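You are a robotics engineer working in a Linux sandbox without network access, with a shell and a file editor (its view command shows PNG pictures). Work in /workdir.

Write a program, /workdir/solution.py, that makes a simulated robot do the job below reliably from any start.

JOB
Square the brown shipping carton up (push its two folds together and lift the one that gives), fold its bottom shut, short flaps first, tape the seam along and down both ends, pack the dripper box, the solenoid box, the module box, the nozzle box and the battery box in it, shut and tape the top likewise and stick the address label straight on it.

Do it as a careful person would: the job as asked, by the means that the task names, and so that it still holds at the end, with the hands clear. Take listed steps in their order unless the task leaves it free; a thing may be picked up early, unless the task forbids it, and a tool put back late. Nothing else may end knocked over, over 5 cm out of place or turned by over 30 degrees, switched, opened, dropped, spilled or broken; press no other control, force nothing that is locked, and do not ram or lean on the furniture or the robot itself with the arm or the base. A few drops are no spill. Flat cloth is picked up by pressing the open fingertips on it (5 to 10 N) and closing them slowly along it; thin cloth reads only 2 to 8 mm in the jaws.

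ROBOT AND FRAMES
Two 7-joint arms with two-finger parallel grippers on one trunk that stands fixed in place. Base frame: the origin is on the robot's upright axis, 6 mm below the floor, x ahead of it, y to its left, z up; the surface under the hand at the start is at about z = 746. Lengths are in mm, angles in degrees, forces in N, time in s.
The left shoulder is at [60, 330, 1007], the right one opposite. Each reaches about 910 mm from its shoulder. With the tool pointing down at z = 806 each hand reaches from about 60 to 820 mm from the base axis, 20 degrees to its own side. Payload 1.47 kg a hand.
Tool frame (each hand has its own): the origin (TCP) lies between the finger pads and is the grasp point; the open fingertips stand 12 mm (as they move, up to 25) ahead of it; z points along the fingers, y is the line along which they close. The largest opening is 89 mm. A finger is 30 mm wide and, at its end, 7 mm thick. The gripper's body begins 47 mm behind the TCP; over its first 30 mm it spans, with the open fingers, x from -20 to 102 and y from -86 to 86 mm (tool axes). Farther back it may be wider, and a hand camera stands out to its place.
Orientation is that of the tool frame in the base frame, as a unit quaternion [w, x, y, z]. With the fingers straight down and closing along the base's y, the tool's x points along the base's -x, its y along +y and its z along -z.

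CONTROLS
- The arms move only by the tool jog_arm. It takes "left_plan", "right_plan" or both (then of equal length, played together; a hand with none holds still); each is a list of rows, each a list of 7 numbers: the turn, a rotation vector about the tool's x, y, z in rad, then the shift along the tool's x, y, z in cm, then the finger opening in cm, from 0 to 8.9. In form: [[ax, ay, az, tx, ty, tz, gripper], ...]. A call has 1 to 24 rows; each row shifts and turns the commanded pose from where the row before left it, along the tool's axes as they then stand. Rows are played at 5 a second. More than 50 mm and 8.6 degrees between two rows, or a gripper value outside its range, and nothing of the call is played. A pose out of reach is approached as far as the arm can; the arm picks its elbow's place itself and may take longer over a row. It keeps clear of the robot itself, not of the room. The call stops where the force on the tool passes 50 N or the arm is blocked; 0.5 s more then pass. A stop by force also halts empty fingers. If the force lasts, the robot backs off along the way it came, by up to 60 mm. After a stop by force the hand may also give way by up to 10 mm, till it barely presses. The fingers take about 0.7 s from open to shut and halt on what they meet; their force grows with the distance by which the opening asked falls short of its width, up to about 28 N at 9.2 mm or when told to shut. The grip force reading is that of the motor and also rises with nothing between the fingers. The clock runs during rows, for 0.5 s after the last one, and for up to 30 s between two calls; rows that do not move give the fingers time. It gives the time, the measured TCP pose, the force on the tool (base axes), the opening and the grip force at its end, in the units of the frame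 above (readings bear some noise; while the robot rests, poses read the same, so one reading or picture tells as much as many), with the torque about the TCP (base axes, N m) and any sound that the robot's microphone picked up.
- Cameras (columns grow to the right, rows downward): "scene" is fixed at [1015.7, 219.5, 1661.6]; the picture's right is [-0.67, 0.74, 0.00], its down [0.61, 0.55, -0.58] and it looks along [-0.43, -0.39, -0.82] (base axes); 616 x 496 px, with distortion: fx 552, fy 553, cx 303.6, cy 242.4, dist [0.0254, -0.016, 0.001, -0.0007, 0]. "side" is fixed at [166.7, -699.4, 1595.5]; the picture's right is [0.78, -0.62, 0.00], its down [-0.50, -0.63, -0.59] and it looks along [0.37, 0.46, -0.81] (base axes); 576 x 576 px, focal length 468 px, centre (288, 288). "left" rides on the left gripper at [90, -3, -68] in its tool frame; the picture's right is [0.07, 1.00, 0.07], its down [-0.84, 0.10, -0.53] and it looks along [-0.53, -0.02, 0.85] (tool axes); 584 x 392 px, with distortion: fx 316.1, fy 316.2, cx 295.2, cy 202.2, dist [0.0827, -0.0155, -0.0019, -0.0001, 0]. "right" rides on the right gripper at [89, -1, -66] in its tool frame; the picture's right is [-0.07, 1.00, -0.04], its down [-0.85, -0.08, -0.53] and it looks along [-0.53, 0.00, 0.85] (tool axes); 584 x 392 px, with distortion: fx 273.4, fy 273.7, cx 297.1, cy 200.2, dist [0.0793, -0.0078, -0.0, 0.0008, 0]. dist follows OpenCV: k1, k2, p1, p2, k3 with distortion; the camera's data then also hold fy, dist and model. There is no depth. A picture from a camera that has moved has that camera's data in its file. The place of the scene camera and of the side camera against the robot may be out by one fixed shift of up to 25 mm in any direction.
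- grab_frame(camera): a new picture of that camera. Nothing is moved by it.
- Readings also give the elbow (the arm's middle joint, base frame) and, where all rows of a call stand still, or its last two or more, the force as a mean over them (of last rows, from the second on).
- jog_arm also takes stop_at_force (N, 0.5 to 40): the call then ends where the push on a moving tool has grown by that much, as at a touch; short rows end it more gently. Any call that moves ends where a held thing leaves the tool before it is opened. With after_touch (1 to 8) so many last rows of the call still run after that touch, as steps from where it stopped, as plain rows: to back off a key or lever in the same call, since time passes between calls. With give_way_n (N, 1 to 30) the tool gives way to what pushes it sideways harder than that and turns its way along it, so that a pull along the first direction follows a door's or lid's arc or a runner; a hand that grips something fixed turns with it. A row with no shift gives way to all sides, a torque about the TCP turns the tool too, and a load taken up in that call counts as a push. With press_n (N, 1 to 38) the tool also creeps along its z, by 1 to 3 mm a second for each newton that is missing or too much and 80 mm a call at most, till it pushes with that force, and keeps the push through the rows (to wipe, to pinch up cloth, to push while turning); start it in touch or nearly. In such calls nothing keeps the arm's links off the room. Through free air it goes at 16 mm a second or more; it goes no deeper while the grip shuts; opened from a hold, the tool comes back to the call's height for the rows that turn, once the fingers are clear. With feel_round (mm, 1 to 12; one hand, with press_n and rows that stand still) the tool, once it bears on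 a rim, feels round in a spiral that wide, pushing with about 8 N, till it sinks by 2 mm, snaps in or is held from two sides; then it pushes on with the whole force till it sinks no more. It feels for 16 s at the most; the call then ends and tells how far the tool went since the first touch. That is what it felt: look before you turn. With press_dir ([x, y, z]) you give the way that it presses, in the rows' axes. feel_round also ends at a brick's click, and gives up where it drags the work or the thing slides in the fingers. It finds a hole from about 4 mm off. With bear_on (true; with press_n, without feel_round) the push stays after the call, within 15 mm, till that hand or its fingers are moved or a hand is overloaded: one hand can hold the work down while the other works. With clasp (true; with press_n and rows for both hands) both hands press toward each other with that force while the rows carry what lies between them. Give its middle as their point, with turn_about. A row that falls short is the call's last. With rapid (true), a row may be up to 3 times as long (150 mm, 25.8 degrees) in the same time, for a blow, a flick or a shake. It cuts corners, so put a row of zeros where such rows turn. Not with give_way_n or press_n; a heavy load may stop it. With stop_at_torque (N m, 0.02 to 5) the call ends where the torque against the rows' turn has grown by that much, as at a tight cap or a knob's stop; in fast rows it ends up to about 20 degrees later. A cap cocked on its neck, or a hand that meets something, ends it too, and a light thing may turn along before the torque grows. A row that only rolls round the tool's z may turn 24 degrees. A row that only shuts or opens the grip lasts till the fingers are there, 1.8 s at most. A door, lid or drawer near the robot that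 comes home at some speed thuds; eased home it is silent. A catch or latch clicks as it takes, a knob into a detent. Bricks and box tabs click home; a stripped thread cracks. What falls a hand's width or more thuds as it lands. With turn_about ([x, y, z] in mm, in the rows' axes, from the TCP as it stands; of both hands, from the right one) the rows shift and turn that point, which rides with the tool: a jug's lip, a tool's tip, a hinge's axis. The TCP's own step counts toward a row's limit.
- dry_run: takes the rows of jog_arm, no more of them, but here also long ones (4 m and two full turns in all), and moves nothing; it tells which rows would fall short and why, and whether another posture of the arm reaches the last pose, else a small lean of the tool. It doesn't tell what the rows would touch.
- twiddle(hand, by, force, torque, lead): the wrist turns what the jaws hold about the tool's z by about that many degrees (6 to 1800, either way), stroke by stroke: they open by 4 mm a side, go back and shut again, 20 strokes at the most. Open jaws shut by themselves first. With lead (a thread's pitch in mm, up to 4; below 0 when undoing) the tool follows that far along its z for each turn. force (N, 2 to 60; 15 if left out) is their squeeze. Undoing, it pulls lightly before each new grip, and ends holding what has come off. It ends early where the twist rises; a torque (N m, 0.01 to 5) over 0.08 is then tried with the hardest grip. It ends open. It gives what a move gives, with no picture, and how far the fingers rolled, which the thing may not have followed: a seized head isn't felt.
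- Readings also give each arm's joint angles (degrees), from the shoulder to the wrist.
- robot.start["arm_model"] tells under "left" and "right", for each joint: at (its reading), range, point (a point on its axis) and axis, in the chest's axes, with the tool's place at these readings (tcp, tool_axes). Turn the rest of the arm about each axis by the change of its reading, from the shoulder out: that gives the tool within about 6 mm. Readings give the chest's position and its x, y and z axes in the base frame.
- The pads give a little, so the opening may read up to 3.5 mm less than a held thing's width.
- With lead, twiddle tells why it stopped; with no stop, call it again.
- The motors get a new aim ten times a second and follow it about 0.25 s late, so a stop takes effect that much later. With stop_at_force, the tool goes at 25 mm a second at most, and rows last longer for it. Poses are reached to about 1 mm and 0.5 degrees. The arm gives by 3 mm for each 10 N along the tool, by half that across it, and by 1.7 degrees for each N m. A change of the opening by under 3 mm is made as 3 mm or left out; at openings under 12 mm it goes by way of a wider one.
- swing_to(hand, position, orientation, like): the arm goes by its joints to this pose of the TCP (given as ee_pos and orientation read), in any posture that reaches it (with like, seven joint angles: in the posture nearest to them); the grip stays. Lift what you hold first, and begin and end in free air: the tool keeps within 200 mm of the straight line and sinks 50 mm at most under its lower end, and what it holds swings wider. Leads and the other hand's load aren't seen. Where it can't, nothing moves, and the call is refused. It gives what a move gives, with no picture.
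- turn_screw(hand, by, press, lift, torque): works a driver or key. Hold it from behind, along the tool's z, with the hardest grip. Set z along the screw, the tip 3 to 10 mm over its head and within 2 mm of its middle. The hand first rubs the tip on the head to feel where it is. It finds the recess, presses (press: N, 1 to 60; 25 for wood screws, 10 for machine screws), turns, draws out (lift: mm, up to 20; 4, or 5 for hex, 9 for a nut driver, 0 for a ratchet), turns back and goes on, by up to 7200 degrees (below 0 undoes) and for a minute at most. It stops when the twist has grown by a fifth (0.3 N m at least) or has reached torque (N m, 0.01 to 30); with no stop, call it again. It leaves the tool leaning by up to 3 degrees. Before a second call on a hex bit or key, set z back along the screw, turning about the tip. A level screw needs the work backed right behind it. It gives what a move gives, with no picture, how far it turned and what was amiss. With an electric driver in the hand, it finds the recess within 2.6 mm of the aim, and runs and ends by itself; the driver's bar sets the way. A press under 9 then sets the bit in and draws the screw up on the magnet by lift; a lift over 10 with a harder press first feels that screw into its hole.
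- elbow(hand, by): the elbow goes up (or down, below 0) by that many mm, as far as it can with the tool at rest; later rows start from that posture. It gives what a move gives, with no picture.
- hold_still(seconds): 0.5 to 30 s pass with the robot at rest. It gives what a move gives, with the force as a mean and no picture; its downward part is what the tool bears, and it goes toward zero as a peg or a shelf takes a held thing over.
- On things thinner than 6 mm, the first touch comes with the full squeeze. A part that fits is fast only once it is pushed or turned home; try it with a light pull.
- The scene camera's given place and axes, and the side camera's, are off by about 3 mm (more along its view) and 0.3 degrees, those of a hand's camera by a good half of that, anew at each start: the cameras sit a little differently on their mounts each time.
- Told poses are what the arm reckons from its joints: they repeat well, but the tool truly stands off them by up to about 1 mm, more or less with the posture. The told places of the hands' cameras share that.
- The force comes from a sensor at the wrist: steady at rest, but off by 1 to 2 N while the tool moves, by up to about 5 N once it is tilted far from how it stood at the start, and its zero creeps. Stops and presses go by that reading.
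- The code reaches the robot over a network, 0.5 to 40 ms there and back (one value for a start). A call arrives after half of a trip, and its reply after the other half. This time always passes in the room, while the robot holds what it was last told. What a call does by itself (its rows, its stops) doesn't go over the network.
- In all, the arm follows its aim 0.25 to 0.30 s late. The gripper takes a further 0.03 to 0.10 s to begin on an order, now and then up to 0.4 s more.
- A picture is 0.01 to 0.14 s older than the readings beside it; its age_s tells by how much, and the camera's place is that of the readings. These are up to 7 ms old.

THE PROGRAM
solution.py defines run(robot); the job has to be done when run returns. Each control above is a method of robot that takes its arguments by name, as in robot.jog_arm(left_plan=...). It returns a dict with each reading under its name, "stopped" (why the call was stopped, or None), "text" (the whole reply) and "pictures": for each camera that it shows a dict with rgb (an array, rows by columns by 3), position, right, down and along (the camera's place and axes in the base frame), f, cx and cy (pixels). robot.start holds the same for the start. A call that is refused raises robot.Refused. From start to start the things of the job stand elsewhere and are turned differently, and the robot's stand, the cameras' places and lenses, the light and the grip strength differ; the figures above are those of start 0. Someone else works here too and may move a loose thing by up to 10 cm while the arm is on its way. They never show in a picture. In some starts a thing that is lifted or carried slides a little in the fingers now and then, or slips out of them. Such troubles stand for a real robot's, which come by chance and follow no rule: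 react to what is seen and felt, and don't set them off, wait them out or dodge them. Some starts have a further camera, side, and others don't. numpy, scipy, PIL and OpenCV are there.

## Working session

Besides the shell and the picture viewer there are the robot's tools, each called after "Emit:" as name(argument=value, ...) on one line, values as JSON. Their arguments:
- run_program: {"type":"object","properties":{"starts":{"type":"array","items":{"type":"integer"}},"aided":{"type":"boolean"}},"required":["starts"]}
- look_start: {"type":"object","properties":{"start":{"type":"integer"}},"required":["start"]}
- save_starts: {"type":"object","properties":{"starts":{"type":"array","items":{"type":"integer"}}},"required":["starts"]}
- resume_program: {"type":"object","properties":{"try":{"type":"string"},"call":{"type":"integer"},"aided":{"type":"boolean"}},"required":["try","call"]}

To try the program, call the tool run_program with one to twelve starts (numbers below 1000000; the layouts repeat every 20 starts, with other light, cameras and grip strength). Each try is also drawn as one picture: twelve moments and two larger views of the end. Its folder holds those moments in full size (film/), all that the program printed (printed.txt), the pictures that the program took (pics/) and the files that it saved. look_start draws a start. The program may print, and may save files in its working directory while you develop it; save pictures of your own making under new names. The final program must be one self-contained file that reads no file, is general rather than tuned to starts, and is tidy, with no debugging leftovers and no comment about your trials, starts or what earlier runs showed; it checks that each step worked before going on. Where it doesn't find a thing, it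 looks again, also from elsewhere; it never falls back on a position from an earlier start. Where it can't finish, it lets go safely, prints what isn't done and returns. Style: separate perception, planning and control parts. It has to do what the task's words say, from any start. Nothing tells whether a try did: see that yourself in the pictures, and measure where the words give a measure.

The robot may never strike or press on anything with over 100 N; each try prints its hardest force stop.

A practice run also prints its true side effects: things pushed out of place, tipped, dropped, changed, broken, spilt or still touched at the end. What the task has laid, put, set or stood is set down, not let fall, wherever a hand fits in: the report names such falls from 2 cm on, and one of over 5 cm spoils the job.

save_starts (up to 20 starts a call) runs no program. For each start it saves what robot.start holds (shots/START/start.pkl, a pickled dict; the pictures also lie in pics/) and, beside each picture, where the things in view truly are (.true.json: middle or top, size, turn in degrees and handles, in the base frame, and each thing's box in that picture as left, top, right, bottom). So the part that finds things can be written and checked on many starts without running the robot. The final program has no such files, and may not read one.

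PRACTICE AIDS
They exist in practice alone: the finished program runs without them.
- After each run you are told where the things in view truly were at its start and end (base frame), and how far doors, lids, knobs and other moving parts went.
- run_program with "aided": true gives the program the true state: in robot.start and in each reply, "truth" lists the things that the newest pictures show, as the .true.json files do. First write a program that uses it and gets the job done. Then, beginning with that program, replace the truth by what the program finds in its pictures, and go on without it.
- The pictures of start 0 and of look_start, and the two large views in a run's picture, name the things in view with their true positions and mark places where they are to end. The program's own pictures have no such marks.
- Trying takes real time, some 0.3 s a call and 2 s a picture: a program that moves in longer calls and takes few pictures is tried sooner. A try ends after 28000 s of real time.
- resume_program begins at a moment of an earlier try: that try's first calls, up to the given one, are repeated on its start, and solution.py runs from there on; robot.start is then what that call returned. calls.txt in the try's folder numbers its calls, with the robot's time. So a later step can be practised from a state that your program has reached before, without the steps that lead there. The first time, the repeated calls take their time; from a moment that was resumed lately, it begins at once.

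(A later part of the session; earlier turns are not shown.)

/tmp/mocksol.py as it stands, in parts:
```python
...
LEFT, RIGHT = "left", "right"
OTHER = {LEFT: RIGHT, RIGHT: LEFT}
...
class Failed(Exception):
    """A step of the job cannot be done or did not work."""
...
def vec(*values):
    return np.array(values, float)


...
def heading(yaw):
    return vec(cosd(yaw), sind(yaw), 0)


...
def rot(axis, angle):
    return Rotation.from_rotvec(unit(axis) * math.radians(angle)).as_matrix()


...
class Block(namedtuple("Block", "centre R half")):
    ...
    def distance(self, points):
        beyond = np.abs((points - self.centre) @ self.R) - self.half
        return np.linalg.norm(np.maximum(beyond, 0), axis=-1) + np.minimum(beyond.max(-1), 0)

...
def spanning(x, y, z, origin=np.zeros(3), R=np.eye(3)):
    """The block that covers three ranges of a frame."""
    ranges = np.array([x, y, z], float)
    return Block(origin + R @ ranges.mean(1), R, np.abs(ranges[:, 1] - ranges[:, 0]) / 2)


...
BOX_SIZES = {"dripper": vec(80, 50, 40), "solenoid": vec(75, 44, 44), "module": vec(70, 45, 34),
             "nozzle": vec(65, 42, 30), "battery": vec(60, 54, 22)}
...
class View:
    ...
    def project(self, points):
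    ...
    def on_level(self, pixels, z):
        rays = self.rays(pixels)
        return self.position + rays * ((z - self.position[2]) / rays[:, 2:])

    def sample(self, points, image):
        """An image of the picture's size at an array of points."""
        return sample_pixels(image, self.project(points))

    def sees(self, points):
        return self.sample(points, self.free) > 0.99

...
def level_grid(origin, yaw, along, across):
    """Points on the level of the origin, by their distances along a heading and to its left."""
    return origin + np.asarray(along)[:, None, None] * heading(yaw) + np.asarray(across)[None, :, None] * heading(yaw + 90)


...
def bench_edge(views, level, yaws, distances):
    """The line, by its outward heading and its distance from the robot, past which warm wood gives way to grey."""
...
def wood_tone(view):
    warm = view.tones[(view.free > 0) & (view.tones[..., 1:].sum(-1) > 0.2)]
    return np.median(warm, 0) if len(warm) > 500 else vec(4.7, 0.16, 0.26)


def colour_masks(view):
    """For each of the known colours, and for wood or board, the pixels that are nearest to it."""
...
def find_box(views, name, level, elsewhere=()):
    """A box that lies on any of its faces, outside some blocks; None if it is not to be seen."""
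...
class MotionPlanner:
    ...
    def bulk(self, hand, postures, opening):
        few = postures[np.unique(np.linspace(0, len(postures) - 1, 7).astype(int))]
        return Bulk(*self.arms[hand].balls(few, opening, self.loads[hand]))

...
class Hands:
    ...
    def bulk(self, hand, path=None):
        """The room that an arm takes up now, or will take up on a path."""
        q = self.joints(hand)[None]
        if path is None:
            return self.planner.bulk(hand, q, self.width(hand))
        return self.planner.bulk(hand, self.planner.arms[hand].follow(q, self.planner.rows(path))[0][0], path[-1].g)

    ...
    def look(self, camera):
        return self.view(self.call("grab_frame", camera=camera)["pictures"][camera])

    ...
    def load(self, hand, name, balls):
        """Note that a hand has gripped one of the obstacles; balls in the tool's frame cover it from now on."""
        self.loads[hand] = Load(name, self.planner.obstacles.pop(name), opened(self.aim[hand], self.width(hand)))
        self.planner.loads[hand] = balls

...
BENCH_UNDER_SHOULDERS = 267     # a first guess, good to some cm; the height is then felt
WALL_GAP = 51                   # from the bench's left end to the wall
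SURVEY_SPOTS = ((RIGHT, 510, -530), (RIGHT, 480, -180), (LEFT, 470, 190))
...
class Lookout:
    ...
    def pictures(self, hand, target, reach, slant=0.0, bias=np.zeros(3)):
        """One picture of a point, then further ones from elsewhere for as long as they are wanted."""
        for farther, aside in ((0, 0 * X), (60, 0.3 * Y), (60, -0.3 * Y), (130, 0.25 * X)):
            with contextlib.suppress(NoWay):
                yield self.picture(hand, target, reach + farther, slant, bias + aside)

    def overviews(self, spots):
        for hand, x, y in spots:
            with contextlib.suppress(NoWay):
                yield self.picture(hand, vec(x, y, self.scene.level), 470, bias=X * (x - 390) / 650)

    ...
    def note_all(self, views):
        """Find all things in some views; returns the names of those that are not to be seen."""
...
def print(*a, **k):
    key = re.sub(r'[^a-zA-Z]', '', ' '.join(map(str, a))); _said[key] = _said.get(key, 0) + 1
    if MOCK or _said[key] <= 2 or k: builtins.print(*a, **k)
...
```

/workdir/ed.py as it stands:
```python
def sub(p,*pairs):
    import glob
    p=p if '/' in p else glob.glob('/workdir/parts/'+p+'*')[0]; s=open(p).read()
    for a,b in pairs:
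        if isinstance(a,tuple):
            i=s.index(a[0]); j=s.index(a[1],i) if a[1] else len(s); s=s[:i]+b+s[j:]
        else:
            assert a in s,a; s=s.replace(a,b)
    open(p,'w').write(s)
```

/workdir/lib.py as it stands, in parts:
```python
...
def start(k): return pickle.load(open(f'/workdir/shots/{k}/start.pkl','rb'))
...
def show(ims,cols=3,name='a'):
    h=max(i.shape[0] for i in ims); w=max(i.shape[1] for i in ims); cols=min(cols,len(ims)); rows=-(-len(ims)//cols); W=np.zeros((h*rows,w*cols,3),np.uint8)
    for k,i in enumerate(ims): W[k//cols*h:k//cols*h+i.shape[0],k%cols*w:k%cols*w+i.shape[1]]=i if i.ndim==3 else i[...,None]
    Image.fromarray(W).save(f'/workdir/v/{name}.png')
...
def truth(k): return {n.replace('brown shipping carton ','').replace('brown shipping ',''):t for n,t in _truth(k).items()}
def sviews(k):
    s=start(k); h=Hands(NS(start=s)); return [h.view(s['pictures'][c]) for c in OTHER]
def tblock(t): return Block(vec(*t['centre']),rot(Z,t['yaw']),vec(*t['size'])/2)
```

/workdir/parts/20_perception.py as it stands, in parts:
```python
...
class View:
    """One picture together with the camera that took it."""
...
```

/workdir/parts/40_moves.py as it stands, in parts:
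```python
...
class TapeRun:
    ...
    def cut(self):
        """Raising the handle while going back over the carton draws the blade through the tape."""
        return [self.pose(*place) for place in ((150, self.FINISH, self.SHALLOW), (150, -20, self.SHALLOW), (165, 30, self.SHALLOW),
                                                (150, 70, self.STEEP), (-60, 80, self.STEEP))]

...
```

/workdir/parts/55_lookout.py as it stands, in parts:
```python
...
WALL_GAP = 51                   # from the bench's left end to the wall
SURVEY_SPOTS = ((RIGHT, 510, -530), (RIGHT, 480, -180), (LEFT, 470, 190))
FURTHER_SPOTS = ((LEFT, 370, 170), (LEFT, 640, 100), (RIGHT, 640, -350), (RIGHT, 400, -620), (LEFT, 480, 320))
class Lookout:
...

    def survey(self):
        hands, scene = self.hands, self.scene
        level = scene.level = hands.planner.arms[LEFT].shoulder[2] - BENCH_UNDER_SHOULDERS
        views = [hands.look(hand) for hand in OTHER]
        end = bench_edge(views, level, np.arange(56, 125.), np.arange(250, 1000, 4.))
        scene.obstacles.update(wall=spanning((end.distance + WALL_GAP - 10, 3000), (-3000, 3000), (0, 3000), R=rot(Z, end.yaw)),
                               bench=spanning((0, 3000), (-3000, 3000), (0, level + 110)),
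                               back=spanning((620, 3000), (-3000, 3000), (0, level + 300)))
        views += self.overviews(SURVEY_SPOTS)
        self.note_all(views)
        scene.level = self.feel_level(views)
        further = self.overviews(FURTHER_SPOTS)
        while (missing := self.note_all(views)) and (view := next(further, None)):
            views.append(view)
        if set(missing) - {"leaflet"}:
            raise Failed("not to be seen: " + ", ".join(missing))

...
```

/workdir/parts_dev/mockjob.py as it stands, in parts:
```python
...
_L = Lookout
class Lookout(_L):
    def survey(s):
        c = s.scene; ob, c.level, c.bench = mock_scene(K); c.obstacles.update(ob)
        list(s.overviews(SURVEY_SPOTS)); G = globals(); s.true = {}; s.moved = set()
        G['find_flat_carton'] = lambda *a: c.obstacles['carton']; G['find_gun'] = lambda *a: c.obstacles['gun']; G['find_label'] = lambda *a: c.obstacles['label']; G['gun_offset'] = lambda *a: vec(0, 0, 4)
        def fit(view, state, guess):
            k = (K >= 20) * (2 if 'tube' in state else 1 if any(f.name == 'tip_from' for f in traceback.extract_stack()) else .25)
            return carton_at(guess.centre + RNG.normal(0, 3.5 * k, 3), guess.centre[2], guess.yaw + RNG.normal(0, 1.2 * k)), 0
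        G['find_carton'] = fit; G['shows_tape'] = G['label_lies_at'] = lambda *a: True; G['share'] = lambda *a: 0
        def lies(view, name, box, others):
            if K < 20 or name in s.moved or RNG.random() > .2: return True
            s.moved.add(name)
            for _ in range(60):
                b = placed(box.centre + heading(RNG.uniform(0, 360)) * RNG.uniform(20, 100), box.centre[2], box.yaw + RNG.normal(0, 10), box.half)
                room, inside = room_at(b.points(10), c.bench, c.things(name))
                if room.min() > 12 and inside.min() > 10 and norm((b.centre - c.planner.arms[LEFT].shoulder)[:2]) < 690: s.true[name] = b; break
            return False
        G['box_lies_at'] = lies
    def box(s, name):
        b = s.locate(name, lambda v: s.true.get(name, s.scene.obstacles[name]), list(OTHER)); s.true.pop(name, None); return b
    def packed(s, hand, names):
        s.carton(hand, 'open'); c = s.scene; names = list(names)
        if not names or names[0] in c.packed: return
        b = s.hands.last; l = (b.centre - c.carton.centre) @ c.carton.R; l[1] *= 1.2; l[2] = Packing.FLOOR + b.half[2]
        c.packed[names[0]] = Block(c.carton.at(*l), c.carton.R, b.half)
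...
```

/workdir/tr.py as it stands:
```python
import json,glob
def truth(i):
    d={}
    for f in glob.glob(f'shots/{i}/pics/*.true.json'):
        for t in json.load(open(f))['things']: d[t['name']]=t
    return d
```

```bash
cd /workdir; cut -c1-90 runs/082_start310/calls.txt | head -20; ls runs/082_start310/pics | tr '\n' ' '; cat runs/082_start310/pics/*_left.json | head -c 700; cat lib.py | head -30 | cut -c1-200; sed -n 1,104p parts/22_things.py
```

```text
1 0.1 s grab_frame
2 0.1 s grab_frame
3 3.9 s jog_arm
4 3.9 s grab_frame
5 6.1 s jog_arm
6 6.1 s grab_frame
7 15.0 s swing_to
8 16.5 s swing_to
9 18.0 s swing_to
10 19.5 s swing_to
11 20.8 s jog_arm
12 22.0 s jog_arm
13 25.9 s jog_arm
14 27.2 s jog_arm
15 36.3 s jog_arm
16 36.3 s grab_frame
17 44.5 s jog_arm
18 44.5 s grab_frame
19 54.5 s jog_arm
20 54.5 s grab_frame
000_left.json 000_left.png 000_right.json 000_right.png 000_scene.json 000_scene.png 000_side.json 000_side.png 001_left.json 001_left.png 002_right.json 002_right.png 004_right.json 004_right.png 007_right.json 007_right.png 021_right.json 021_right.png 024_right.json 024_right.png 027_right.json 027_right.png 032_right.json 032_right.png 037_right.json 037_right.png {"position": [325.1, 202.0, 1089.3], "right": [0.0875, 0.9956, 0.0349], "down": [0.8429, -0.0927, 0.5301], "along": [0.531, -0.017, -0.8473], "f": 317.4, "cx": 290.0, "cy": 187.7, "fy": 317.9, "dist": [0.0977, -0.0131, 0.0001, -0.0012, 0], "model": "radial", "age_s": 0.031}{"position": [325.2, 202.0, 1089.2], "right": [0.0881, 0.9955, 0.035], "down": [0.8426, -0.0933, 0.5305], "along": [0.5314, -0.0173, -0.847], "f": 317.4, "cx": 290.0, "cy": 187.7, "fy": 317.9, "dist": [0.0977, -0.0131, 0.0001, -0.0012, 0], "model": "radial", "age_s": 0.047}import glob, pickle
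exec(''.join(open(f).read() for f in sorted(glob.glob('/workdir/parts/*.py'))))
np.set_printoptions(precision=1, suppress=True, linewidth=200)
def start(k): return pickle.load(open(f'/workdir/shots/{k}/start.pkl','rb'))
from PIL import Image
def pic(run,n,cam): 
    x=pickle.load(open(glob.glob(f'/workdir/runs/{run:03d}_*/p{n:04d}_{cam}.pkl')[0],'rb')); return View(x[0]),x[1],x[2]
def ortho(v,O,a,b,ra,rb,res=.25,grid=20):
    A=np.arange(*ra,res); B=np.arange(*rb,res)
    im=v.sample(O+A[None,:,None]*a+B[:,None,None]*b,v.rgb).copy()
    if grid:
        o=im.copy()
        for x in range(math.ceil(ra[0]/grid)*grid,int(ra[1]),grid): k=int((x-ra[0])/res); cv2.line(o,(k,0),(k,len(B)),(0,255,255),1); cv2.putText(im,str(x),(k+2,12),0,.4,(255,255,0)); cv2.putText(o,st
        for x in range(math.ceil(rb[0]/grid)*grid,int(rb[1]),grid): k=int((x-rb[0])/res); cv2.line(o,(0,k),(len(A),k),(0,255,255),1); cv2.putText(im,str(x),(2,k-2),0,.4,(255,255,0)); cv2.putText(o,str
        im=(im*.7+o*.3).astype(np.uint8)
    return im
def show(ims,cols=3,name='a'):
    h=max(i.shape[0] for i in ims); w=max(i.shape[1] for i in ims); cols=min(cols,len(ims)); rows=-(-len(ims)//cols); W=np.zeros((h*rows,w*cols,3),np.uint8)
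    for k,i in enumerate(ims): W[k//cols*h:k//cols*h+i.shape[0],k%cols*w:k%cols*w+i.shape[1]]=i if i.ndim==3 else i[...,None]
    Image.fromarray(W).save(f'/workdir/v/{name}.png')
def pics(d,tag=None):
    o=[]
    for f in sorted(glob.glob(f'/workdir/runs/{d}/p[0-9]*.pkl')):
        x=pickle.load(open(f,'rb'))
        if tag and tag not in x[4]: continue
        v=View(x[0]); v.free=np.unpackbits(x[3])[:v.free.size].reshape(v.free.shape).astype(np.float32); v.truth={t['name'].replace('brown shipping carton ','').replace('brown shipping ',''):t for t i
    return o
from types import SimpleNamespace as NS
from tr import truth as _truth
def truth(k): return {n.replace('brown shipping carton ','').replace('brown shipping ',''):t for n,t in _truth(k).items()}
COLOURS = {"dripper": (-0.45, 0.42), "solenoid": (0.68, 0.12), "module": (-0.45, 0.02), "nozzle": (-0.28, -0.40),
           "battery": (0.14, 0.9), "tape": (0.42, 0.66), "scarlet": (1.05, 0.35), "grey": (0.0, 0.0)}


def wood_tone(view):
    warm = view.tones[(view.free > 0) & (view.tones[..., 1:].sum(-1) > 0.2)]
    return np.median(warm, 0) if len(warm) > 500 else vec(4.7, 0.16, 0.26)


def colour_masks(view):
    """For each of the known colours, and for wood or board, the pixels that are nearest to it."""
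    if view.masks is None:
        wood = wood_tone(view)
        cast = np.clip(wood[1:] - (0.15, 0.24), -0.12, 0.12) / 2
        palette = {**{name: cast + colour for name, colour in COLOURS.items()}, "wood": wood[1:]}
        nearest = np.argmin([np.square(view.tones[..., 1:] - colour.astype(np.float32)).sum(-1) for colour in palette.values()], 0)
        view.masks = {name: nearest == i for i, name in enumerate(palette)}
        view.masks["red"] = view.masks["solenoid"] = view.masks["solenoid"] | view.masks["scarlet"]
        view.masks["orange"] = view.masks["tape"] | view.masks["battery"]
        view.masks["white"] = view.masks["grey"] & (view.tones[..., 0] > wood[0] + 0.15)
        view.masks["dark"] = view.masks["grey"] & (view.tones[..., 0] < wood[0] - 0.15)
    return view.masks


def blobs(view, mask, z, least_area):
    """The middles of a mask's patches on a level, with their areas there."""
    mask = cv2.morphologyEx((mask * view.free).astype(np.uint8), cv2.MORPH_OPEN, np.ones((3, 3)))
    _, _, stats, middles = cv2.connectedComponentsWithStats(mask)
    if len(middles) < 2:
        return []
    points = view.on_level(middles[1:], z)
    areas = stats[1:, cv2.CC_STAT_AREA] * (view.depth(points) / view.K[0, 0]) ** 2
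    return [(area, point) for area, point in zip(areas, points)
            if area > least_area and 0 < view.depth(point) < 900 and point[0] > 150]


def seeds(views, masks, z, least_area, apart, most):
    """A few separate places where the masks have large patches."""
    found = []
    for _, point in sorted((blob for pair in zip(views, masks) for blob in blobs(*pair, z, least_area)), key=lambda b: -b[0]):
        if all(norm(point - other) > apart for other in found):
            found.append(point)
    return found[:most]


class Outlines:
    """Tells how much weight of some pictures lies within the outlines of convex shapes."""

    def __init__(self, views, weights):
        self.views = views
        self.sums = [np.pad(np.cumsum(weight * view.free, 1, dtype=np.float32), ((1, 1), (0, 0)))
                     for view, weight in zip(views, weights)]

    def weight(self, points, about):
        """The weight within the outline of some points, per square mm at the distance of `about`."""
        total = 0.0
        for view, sums in zip(self.views, self.sums):
            if view.depth(about) > 60:
                hull = cv2.convexHull(view.project(points).astype(np.float32))[:, 0]
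                sides = np.roll(hull, -1, 0) - hull
                pixels = hull + sides * np.linspace(1 / 64, 63 / 64, 32)[:, None, None] + (-0.5, 1)
                running = ndimage.map_coordinates(sums, pixels.T[::-1], order=1, mode="nearest").mean(1)
                total += running @ sides[:, 1] * (view.depth(about) / view.K[0, 0]) ** 2
        return total


def climb(score, starts, steps, keep=2):
    """The best score near the most promising starts, and the parameters that give it."""
    results = []
    for start in sorted(starts, key=score)[-keep:]:
        simplex = np.vstack([np.zeros(len(steps)), np.eye(len(steps))])
        result = optimize.minimize(lambda x: -score(start + x * steps), simplex[0], method="Nelder-Mead",
                                   options={"initial_simplex": simplex, "xatol": 0.02, "fatol": np.inf, "maxfev": 250})
        results.append((-result.fun, start + result.x * steps))
    return max(results, key=score_of)


def share(views, name, points):
    """The largest part of some points that one of the views shows in a colour."""
    return max(np.mean(view.sees(points) * view.sample(points, colour_masks(view)[name].astype(np.float32))) for view in views)


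def box_outlines(views, name):
    return Outlines(views, [1.15 * masks[name] - 0.85 * masks["wood"] + 0.3 * masks["white"] - 0.15 for masks in map(colour_masks, views)])


def find_box(views, name, level, elsewhere=()):
    """A box that lies on any of its faces, outside some blocks; None if it is not to be seen."""
    found = []
    for seed in seeds(views, [colour_masks(view)[name] for view in views], level + 25, 500, 50, 5):
        if any(block.distance(seed) < 0 for block in elsewhere):
            continue
        seeing = [view for view in views if view.sees(seed[None])[0]] or views
        outlines = box_outlines(seeing, name)
        for order, odds in (((0, 1, 2), 1.0), ((0, 2, 1), 0.93), ((1, 2, 0), 0.93)):
            def box(x):
                half = BOX_SIZES[name][list(order)] * np.clip(x[3], 0.88, 1.12) / 2
                return placed(x, level + half[2], x[2], half)
            score, best = climb(lambda x: outlines.weight(box(x).corners(), seed),
                                [vec(*seed[:2], yaw, 1) for yaw in range(0, 180, 15)], vec(6, 6, 8, 0.05))
            if share(seeing, name, box(best).points(8)) > 0.3:
                found.append((odds * score / len(seeing), box(best)))
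    return max(found, key=score_of, default=(0, None))[1]
```

```bash
cd /workdir && sed -n '/^def bench_edge/,$p' parts/20_perception.py; grep -n "Edge = " -A2 parts/20_perception.py; cat > raw.py <<'EOF'
from lib import *
import json
def raw(run,name):
    d=json.load(open(f'runs/{run}/pics/{name}.json')); d['rgb']=np.array(Image.open(f'runs/{run}/pics/{name}.png').convert('RGB')); return View(d)
if __name__=='__main__':
    import sys; show([raw(sys.argv[1],n).rgb for n in sys.argv[2:]],3)
EOF
python3 raw.py 082_start310 001_left 002_right 007_right
```

```text
def bench_edge(views, level, yaws, distances):
    """The line, by its outward heading and its distance from the robot, past which warm wood gives way to grey."""
    found = []
    for yaw in yaws:
        grid = level_grid(Z * level, yaw, distances, np.arange(-1000, 1000, 16))
        total = np.zeros(len(distances) - 3)
        for view in views:
            warmth, seen = view.sample(grid, view.tones)[..., 1:].sum(-1), view.sees(grid)
            beyond = np.maximum.accumulate(np.where(seen, warmth, -1)[::-1])[::-1]
            grey = beyond < min(np.percentile(view.tones[view.free > 0, 1:].sum(-1), 10) + 0.16, 0.33)
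            total += (np.clip(warmth[:-3] - beyond[3:], 0, 0.15) * (seen[:-3] & seen[3:] & grey[3:])).sum(1)
        total = ndimage.uniform_filter1d(total, 3)
        found.append((total.max(), Edge(yaw, distances[total.argmax():][:4].mean())))
    strength, edge = max(found)
    if strength < 0.8:
        raise Failed("an edge of the bench is not to be seen")
    return edge


def find_bench(views, level):
    """The bench, from its left end and its front edge."""
    end = bench_edge(views, level, np.arange(56, 125.), np.arange(250, 1000, 4.))
    front = bench_edge(views, level, end.yaw + np.arange(85, 96.), np.arange(-560, -120, 4.))
    return spanning((-front.distance, 730 - front.distance), (end.distance - 1400, end.distance), (level - 100, level),
                    R=rot(Z, front.yaw - 180))


73:Edge = namedtuple("Edge", "yaw distance")
74-
75-
```

View /workdir/v/a.png

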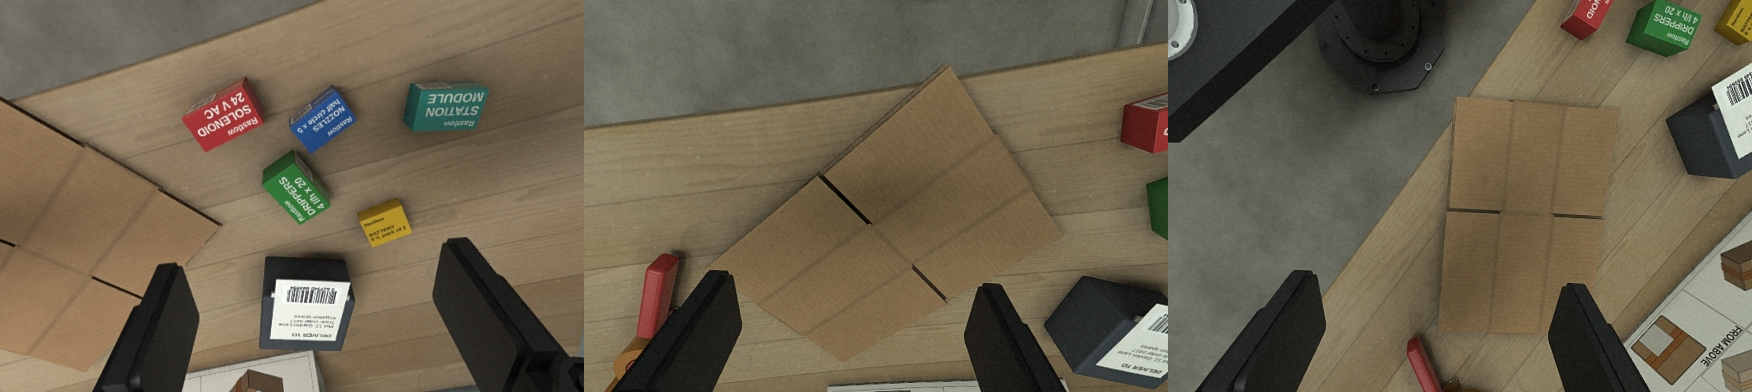

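```bash
cd /workdir && cat t_edge.py | cut -c1-220; python3 - <<'EOF'
from raw import *
import pickle
vs=[raw('082_start310',n) for n in ('001_left','002_right')]
print(bench_edge(vs,740,np.arange(56,125.),np.arange(250,1000,4.)))
import glob
print([f for f in glob.glob('*.pkl')])
S=pickle.load(open(sorted(glob.glob('scenes*.pkl'))[-1],'rb'))
for k in sorted(S):
    x=S[k]; b=x[2] if isinstance(x,tuple) else x
    try:
        c,R,h=b; print(k,round(c@R[:,1]+h[1]),round(math.degrees(math.atan2(R[1,1],R[0,1]))),end=' | ')
    except Exception as e: print(type(x),e); break
EOF
ls shots | wc -l
```

```text
from lib import *
import os
ks=sorted(int(k) for k in os.listdir('shots')); res={}; T=[]
for k in ks:
    vs=sviews(k); t=truth(k); L=tblock(t['address label']); level=L.centre[2]-76
    try:
        e=bench_edge(vs,level,np.arange(56,125.),np.arange(250,1000,4.))
        res[k]=vec(e.yaw-90-L.yaw, e.distance-L.centre@heading(e.yaw))
    except Failed: res[k]=np.full(2,999.)
    T.append((k,vs,L,level))
bad=0; M={}
for l in range(20):
    a=np.array([res[k] for k in ks if k%20==l]); m=M[l]=np.median(a,0)
    for k in ks:
        if k%20==l and (np.abs(res[k]-m)>(3,12)).any(): print(k,res[k]-m,end='; '); bad+=1
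print(bad,'of',len(ks)); rows=[]
for k,vs,L,level in T:
    yaw=M[k%20][0]+90+L.yaw; d=M[k%20][1]+L.centre@heading(yaw)
    for v in vs:
        def w(a,b,p):
            P=level_grid(Z*level,yaw,np.arange(d+a,d+b,4.),np.arange(-1000,-420,8)); s=v.sees(P)
            return np.percentile(v.sample(P,v.tones)[s][:,1:].sum(-1),p) if s.sum()>25 else np.nan
        rows.append((k,w(-40,-10,50),w(15,60,50),w(15,200,99),np.percentile(v.tones[v.free>0][:,1:].sum(-1),10)))
a=np.array(rows); np.set_printoptions(precision=2); P=(0,5,50,95,100)
for n,x in (('wood',a[:,1]),('wall',a[:,2]),('wallmax',a[:,3]),('p10',a[:,4]),('wood-wall',a[:,1]-a[:,2]),('wood-p10',a[:,1]-a[:,4]),('wallmax-p10',a[:,3]-a[:,4])): print(n,np.nanpercentile(x,P))
Edge(yaw=np.float64(81.0), distance=np.float64(256.0))
[]
100Traceback (most recent call last):
  File "<stdin>", line 7, in <module>
IndexError: list index out of range
```

```bash
cd /workdir && grep -n "def mock_scene" -A4 parts_dev/*.py | cut -c1-200; cat > t_edge2.py <<'EOF'
from lib import *
import os
o=[]
for k in range(20):
    vs=sviews(k); L=tblock(truth(k)['address label']); level=L.centre[2]-76
    e=bench_edge(vs,level,np.arange(56,125.),np.arange(250,1000,4.)); 
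    seen=[]
    for j in [j for j in map(int,os.listdir('shots')) if j%20==k]:
        P=level_grid(Z*level,e.yaw,np.array([e.distance+12]),np.arange(-1000,-350,16))
        S=start(j)['pictures']; seen.append(f"{sum(View(S[c]).sees(P).sum() for c in ('left','right'))}/{View(S['scene']).sees(P).sum()}")
    print(k,int(e.yaw),int(e.distance),*seen,end=' | ')
EOF
python3 t_edge2.py; grep -n "def mind_wall" -A12 parts/30_planning.py
```

```text
parts_dev/mockjob.py:3:def mock_scene(K):
parts_dev/mockjob.py-4-    """K<20: the layout itself; K<1000: with disturbances; K>=1000: things of another layout on this bench."""
parts_dev/mockjob.py-5-    load = lambda k: _dec(pickle.load(open(f'/workdir/scenes/{k}.pkl', 'rb')))
parts_dev/mockjob.py-6-    ob, level, bench, ob['label'] = load(K % 20)
parts_dev/mockjob.py-7-    if K >= 1000:
0 77 516 56/41 50/27 52/7 46/34 57/41 | 1 90 448 38/0 34/0 34/6 41/0 36/41 | 2 93 460 28/41 48/41 22/41 41/41 41/41 | 3 100 520 19/41 37/41 29/41 38/41 41/40 | 4 80 588 34/41 34/0 41/39 41/25 35/41 | 5 91 520 41/41 30/39 41/41 49/10 40/41 | 6 88 484 33/41 46/41 41/41 36/41 39/41 | 7 87 540 26/41 37/23 38/38 19/41 26/41 | 8 87 488 38/0 36/0 29/16 32/0 34/41 | 9 86 428 37/41 41/41 39/28 49/37 41/41 | 10 102 468 35/41 16/41 37/41 30/41 38/41 | 11 79 568 39/0 39/41 54/40 52/41 34/41 23/41 | 12 92 428 30/41 38/37 32/41 41/41 40/41 | 13 99 528 24/41 38/41 33/41 22/41 27/41 | 14 80 532 40/41 22/7 37/12 41/11 35/13 | 15 78 544 43/31 39/41 37/4 48/3 42/41 | 16 101 576 31/41 34/41 35/41 38/41 36/41 | 17 83 460 43/8 53/0 53/32 33/41 40/5 | 18 77 440 56/41 59/41 60/41 41/41 44/37 | 19 101 536 41/41 31/41 24/41 33/41 | 122:    def mind_wall(self, bulk):
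123-        """An arm has touched something. If that can have been the wall, the wall is nearer than it seemed."""
124-        wall = self.obstacles["wall"]
125-        gap = (wall.distance(bulk.centres) - bulk.radii).min()
126-        if gap < 30:
127-            self.obstacles["wall"] = wall._replace(half=wall.half + max(gap + 4, 0))
128-
129-    @staticmethod
130-    def rows(path, start=None):
131-        return densify({0: start or path[0]}, {0: path}, 35, 8)[0]
132-
133-    def bulk(self, hand, postures, opening):
134-        few = postures[np.unique(np.linspace(0, len(postures) - 1, 7).astype(int))]
```

```bash
cd /workdir; ls runs/082_start301/pics/*.png | head -24 | xargs -n1 basename | tr '\n' ' '; python3 - <<'EOF'
from raw import *
import os
N=[f[:-4] for f in sorted(os.listdir('runs/082_start301/pics')) if f.endswith('png') and not f.startswith('000')][:15]
o=[]; p=vec(300,-6,770)
for n in N:
    v=raw('082_start301',n); x,y=v.project(p[None])[0].astype(int)
    if 0<x<584 and 0<y<392:
        print(n,np.round(v.tones[y-4:y+5,x-4:x+5].mean((0,1)),2).tolist(),np.round(wood_tone(v),2).tolist(),[k for k,m in colour_masks(v).items() if m[y-4:y+5,x-4:x+5].mean()>.3], bool(find_box([v],'dripper',735)))
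        im=np.pad(v.rgb,((80,80),(80,80),(0,0)))[y:y+160,x:x+160].copy(); o.append(im)
show(o,8)
EOF
```

```text
000_left.png 000_right.png 000_scene.png 000_side.png 001_left.png 002_right.png 004_right.png 008_right.png 010_left.png 021_left.png 024_left.png 028_right.png 031_right.png 040_left.png 044_left.png 045_right.png 047_right.png 051_right.png 053_left.png 063_left.png 069_left.png 072_right.png 076_right.png 082_left.png 021_left [4.96999979019165, -0.05000000074505806, 0.1599999964237213] [4.630000114440918, 0.23999999463558197, 0.1599999964237213] ['grey', 'white'] False
053_left [5.429999828338623, 0.05000000074505806, 0.07999999821186066] [4.699999809265137, 0.25, 0.17000000178813934] ['grey', 'white'] False
```

View /workdir/v/a.png

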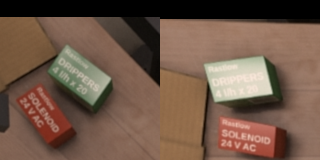

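```bash
cd /workdir && sed -n 27,37p parts/40_moves.py; cat > cover.py <<'EOF'
from raw import *
import os,sys
o=[]
for run,n in (('082_start301',10),('082_start305',5),('082_start309',5)):
    N=[f[:-4] for f in sorted(os.listdir(f'runs/{run}/pics')) if f.endswith('png') and not f.startswith('000')][:n]
    X_,Y_=np.meshgrid(np.arange(950,150,-2.5),np.arange(650,-850,-2.5),indexing='ij'); G=np.dstack([X_,Y_,X_*0+760]); im=np.zeros(G.shape); cnt=np.zeros(G.shape[:2]); C=[]
    for k,name in enumerate(N):
        v=raw(run,name); s=v.sees(G); im+=v.sample(G,v.rgb)*s[...,None]; cnt+=s; C.append(cv2.findContours(s.astype(np.uint8),0,2)[0])
    im=(im/np.maximum(cnt,1)[...,None]).astype(np.uint8)
    for k,c in enumerate(C): cv2.drawContours(im,c,-1,(255,255,255) if k<2 else (255,255,0) if k<5 else (0,255,255),1)
    for x in (300,600,900): cv2.putText(im,str(x),(0,int((950-x)/2.5)),0,.4,(255,0,0))
    o.append(im)
show(o,3)
EOF
python3 cover.py; python3 - <<'EOF'
from lib import *
P=np.array([truth(k)[n+' box']['centre'][:2] for k in range(40) for n in BOX_SIZES if n+' box' in truth(k)]); print(P.min(0),P.max(0))
EOF
```

```text
def viewing_poses(target, reach, direction, near):
    """Poses from which a hand's camera sees a point along a direction, those most like a given pose first."""
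    camera, sight = vec(90, 0, -67), rot(Y, -24)
    turns = [frame(direction, heading(yaw)) @ sight.T for yaw in range(0, 360, 45)]
    turns.sort(key=lambda R: angle_between(R, near.R))
    return [Pose(target - unit(direction) * reach - R @ camera, R, WIDE) for R in turns]


def upright_turns(near):
    return sorted((leaning(heading(yaw), 0) for yaw in range(0, 360, 45)), key=lambda R: angle_between(R, near.R))

[ 263. -108.] [810. 423.]
```

View /workdir/v/a.png

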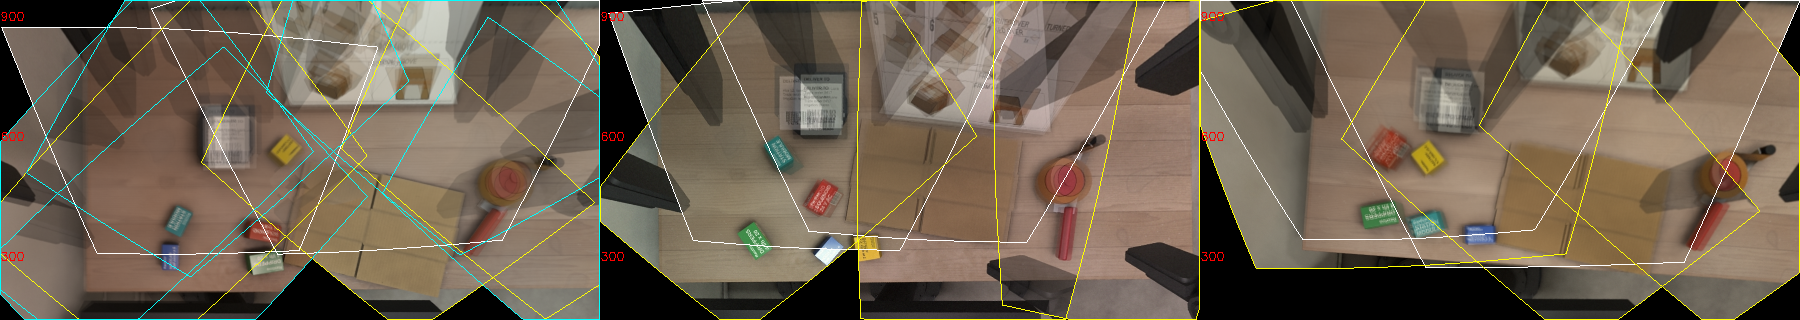

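```bash
cd /workdir && python3 - <<'EOF'
from ed import sub
sub('20',('''past which warm wood gives way to grey."""''','''past which warm wood gives way to grey; or None."""'''),
("""(seen[:-3] & seen[3:] & grey[3:])).sum(1)
""","""(seen[:-3] & seen[3:] & grey[3:])).sum(1)
            total[:-9] -= 0.02 * (~grey[12:]).sum(1)
"""),
("""    if strength < 0.8:
        raise Failed("an edge of the bench is not to be seen")
    return edge
""",'''    return edge if strength > 0.6 else None


def bench_end(views, level):
    return bench_edge(views, level, np.arange(56, 125.), np.arange(350, 1000, 4.))
'''),
("""    end = bench_edge(views, level, np.arange(56, 125.), np.arange(250, 1000, 4.))
    front = bench_edge(views, level, end.yaw + np.arange(85, 96.), np.arange(-560, -120, 4.))
""","""    end = bench_end(views, level)
    front = end and bench_edge(views, level, end.yaw + np.arange(85, 96.), np.arange(-560, -120, 4.))
    if not front:
        raise Failed("an edge of the bench is not to be seen")
"""))
sub('30',("""        wall = self.obstacles["wall"]
        gap = (wall.distance(bulk.centres) - bulk.radii).min()
        if gap < 30:
""","""        wall = self.obstacles.get("wall")
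        if wall and (gap := (wall.distance(bulk.centres) - bulk.radii).min()) < 30:
"""))
sub('55',(("SURVEY_SPOTS = ","\n\n\nclass Lookout"),"""SURVEY_SPOTS = ((RIGHT, 510, -530), (RIGHT, 480, -220), (LEFT, 350, 60), (LEFT, 490, 210))
FURTHER_SPOTS = ((LEFT, 340, 250), (RIGHT, 350, -90), (RIGHT, 640, -350), (LEFT, 640, 100), (RIGHT, 400, -620), (LEFT, 480, 320))"""),
(("    def survey(self):","        self.note_all(views)\n"),'''    def find_wall(self, views):
        """The wall stands just past the bench's left end. The left arm keeps still till that is found."""
        level = self.scene.level
        further = self.pictures(RIGHT, vec(480, 420, level), 620, 1.0)
        while not (end := bench_end(views, level)) and (view := next(further, None)):
            views.append(view)
        if not end:
            raise Failed("the end of the bench is not to be seen")
        return spanning((end.distance + WALL_GAP - 10, 3000), (-3000, 3000), (0, 3000), R=rot(Z, end.yaw))

    def survey(self):
        hands, scene = self.hands, self.scene
        level = scene.level = hands.planner.arms[LEFT].shoulder[2] - BENCH_UNDER_SHOULDERS
        scene.obstacles.update(bench=spanning((0, 3000), (-3000, 3000), (0, level + 110)),
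                               back=spanning((620, 3000), (-3000, 3000), (0, level + 300)))
        views = [hands.look(hand) for hand in OTHER]
        scene.obstacles["wall"] = self.find_wall(views)
        views += self.overviews(SURVEY_SPOTS)
'''))
EOF
cat > t_edge.py <<'EOF'
from raw import *
import os,lib
S=[]; _max=max
def mx(*a,**k):
    r=_max(*a,**k)
    if isinstance(r,tuple) and isinstance(r[-1],Edge): S.append(r[0])
    return r
lib.max=mx
ks=sorted(int(k) for k in os.listdir('shots')); res={}; cut=[]
for k in ks:
    vs=sviews(k); L=tblock(truth(k)['address label']); level=L.centre[2]-76; e=bench_end(vs,level)
    res[k]=vec(e.yaw-90-L.yaw, e.distance-L.centre@heading(e.yaw)) if e else np.full(2,999.)
    if e:
        for v in vs:
            yy,xx=np.mgrid[:392,:584]; P=v.on_level(np.column_stack([xx.ravel(),yy.ravel()]).astype(float),level)
            v.free=v.free*(P@heading(e.yaw)<e.distance-15).reshape(392,584).astype(np.float32)
        f=bench_end(vs,level); cut.append(S.pop())
        if f: print('false',k,round(f.distance-e.distance),round(cut[-1],1),end='; ')
bad=0
for l in range(20):
    m=np.median([res[k] for k in ks if k%20==l],0)
    for k in ks:
        if k%20==l and (np.abs(res[k]-m)>(3,12)).any(): print(k,res[k]-m,end='; '); bad+=1
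print(bad,'of',len(ks),np.sort(S)[:8],np.sort(cut)[-12:])
print(bench_end([raw('082_start310',n) for n in ('001_left','002_right')],740),S[-1])
EOF
timeout 570 python3 t_edge.py
```

```text
0 of 100 [1.2 1.3 1.5 1.7 1.7 1.9 2.1 2.2] [0.3 0.3 0.3 0.3 0.3 0.4 0.4 0.4 0.4 0.4 0.5 0.5]
None 0.512201756238937
```

```bash
cd /workdir && ls && wc -l parts/*.py
```

```text
__pycache__
b
cover.py
dg.py
ed.py
final_v1.py
hist.py
inhand.py
lib.py
m
mk
mkscenes.py
mkscenes2.py
mkscenes3.py
mock.py
mont.py
ortho.py
ov.py
p
parts
parts_dev
pics
plan_view.py
raw.py
recs.py
runs
scenes
shots
solution.py
src
st.py
start0
t_arm.py
t_att.py
t_bench.py
t_carton.py
t_close.py
t_droop.py
t_edge.py
t_edge2.py
t_gap.py
t_gun.py
t_held.py
t_hoist.py
t_over.py
t_survey.py
t_tape.py
t_wall.py
tablen.py
tabs.py
tapes.py
tforce.py
tr
tr.py
ttip.py
twall.py
unused.py
v
   236 parts/10_geometry.py
   107 parts/20_perception.py
   230 parts/22_things.py
   149 parts/24_carton.py
   233 parts/30_planning.py
   448 parts/40_moves.py
   214 parts/45_scene.py
   245 parts/50_control.py
   185 parts/55_lookout.py
   467 parts/60_job.py
    15 parts/70_run.py
  2529 total
```

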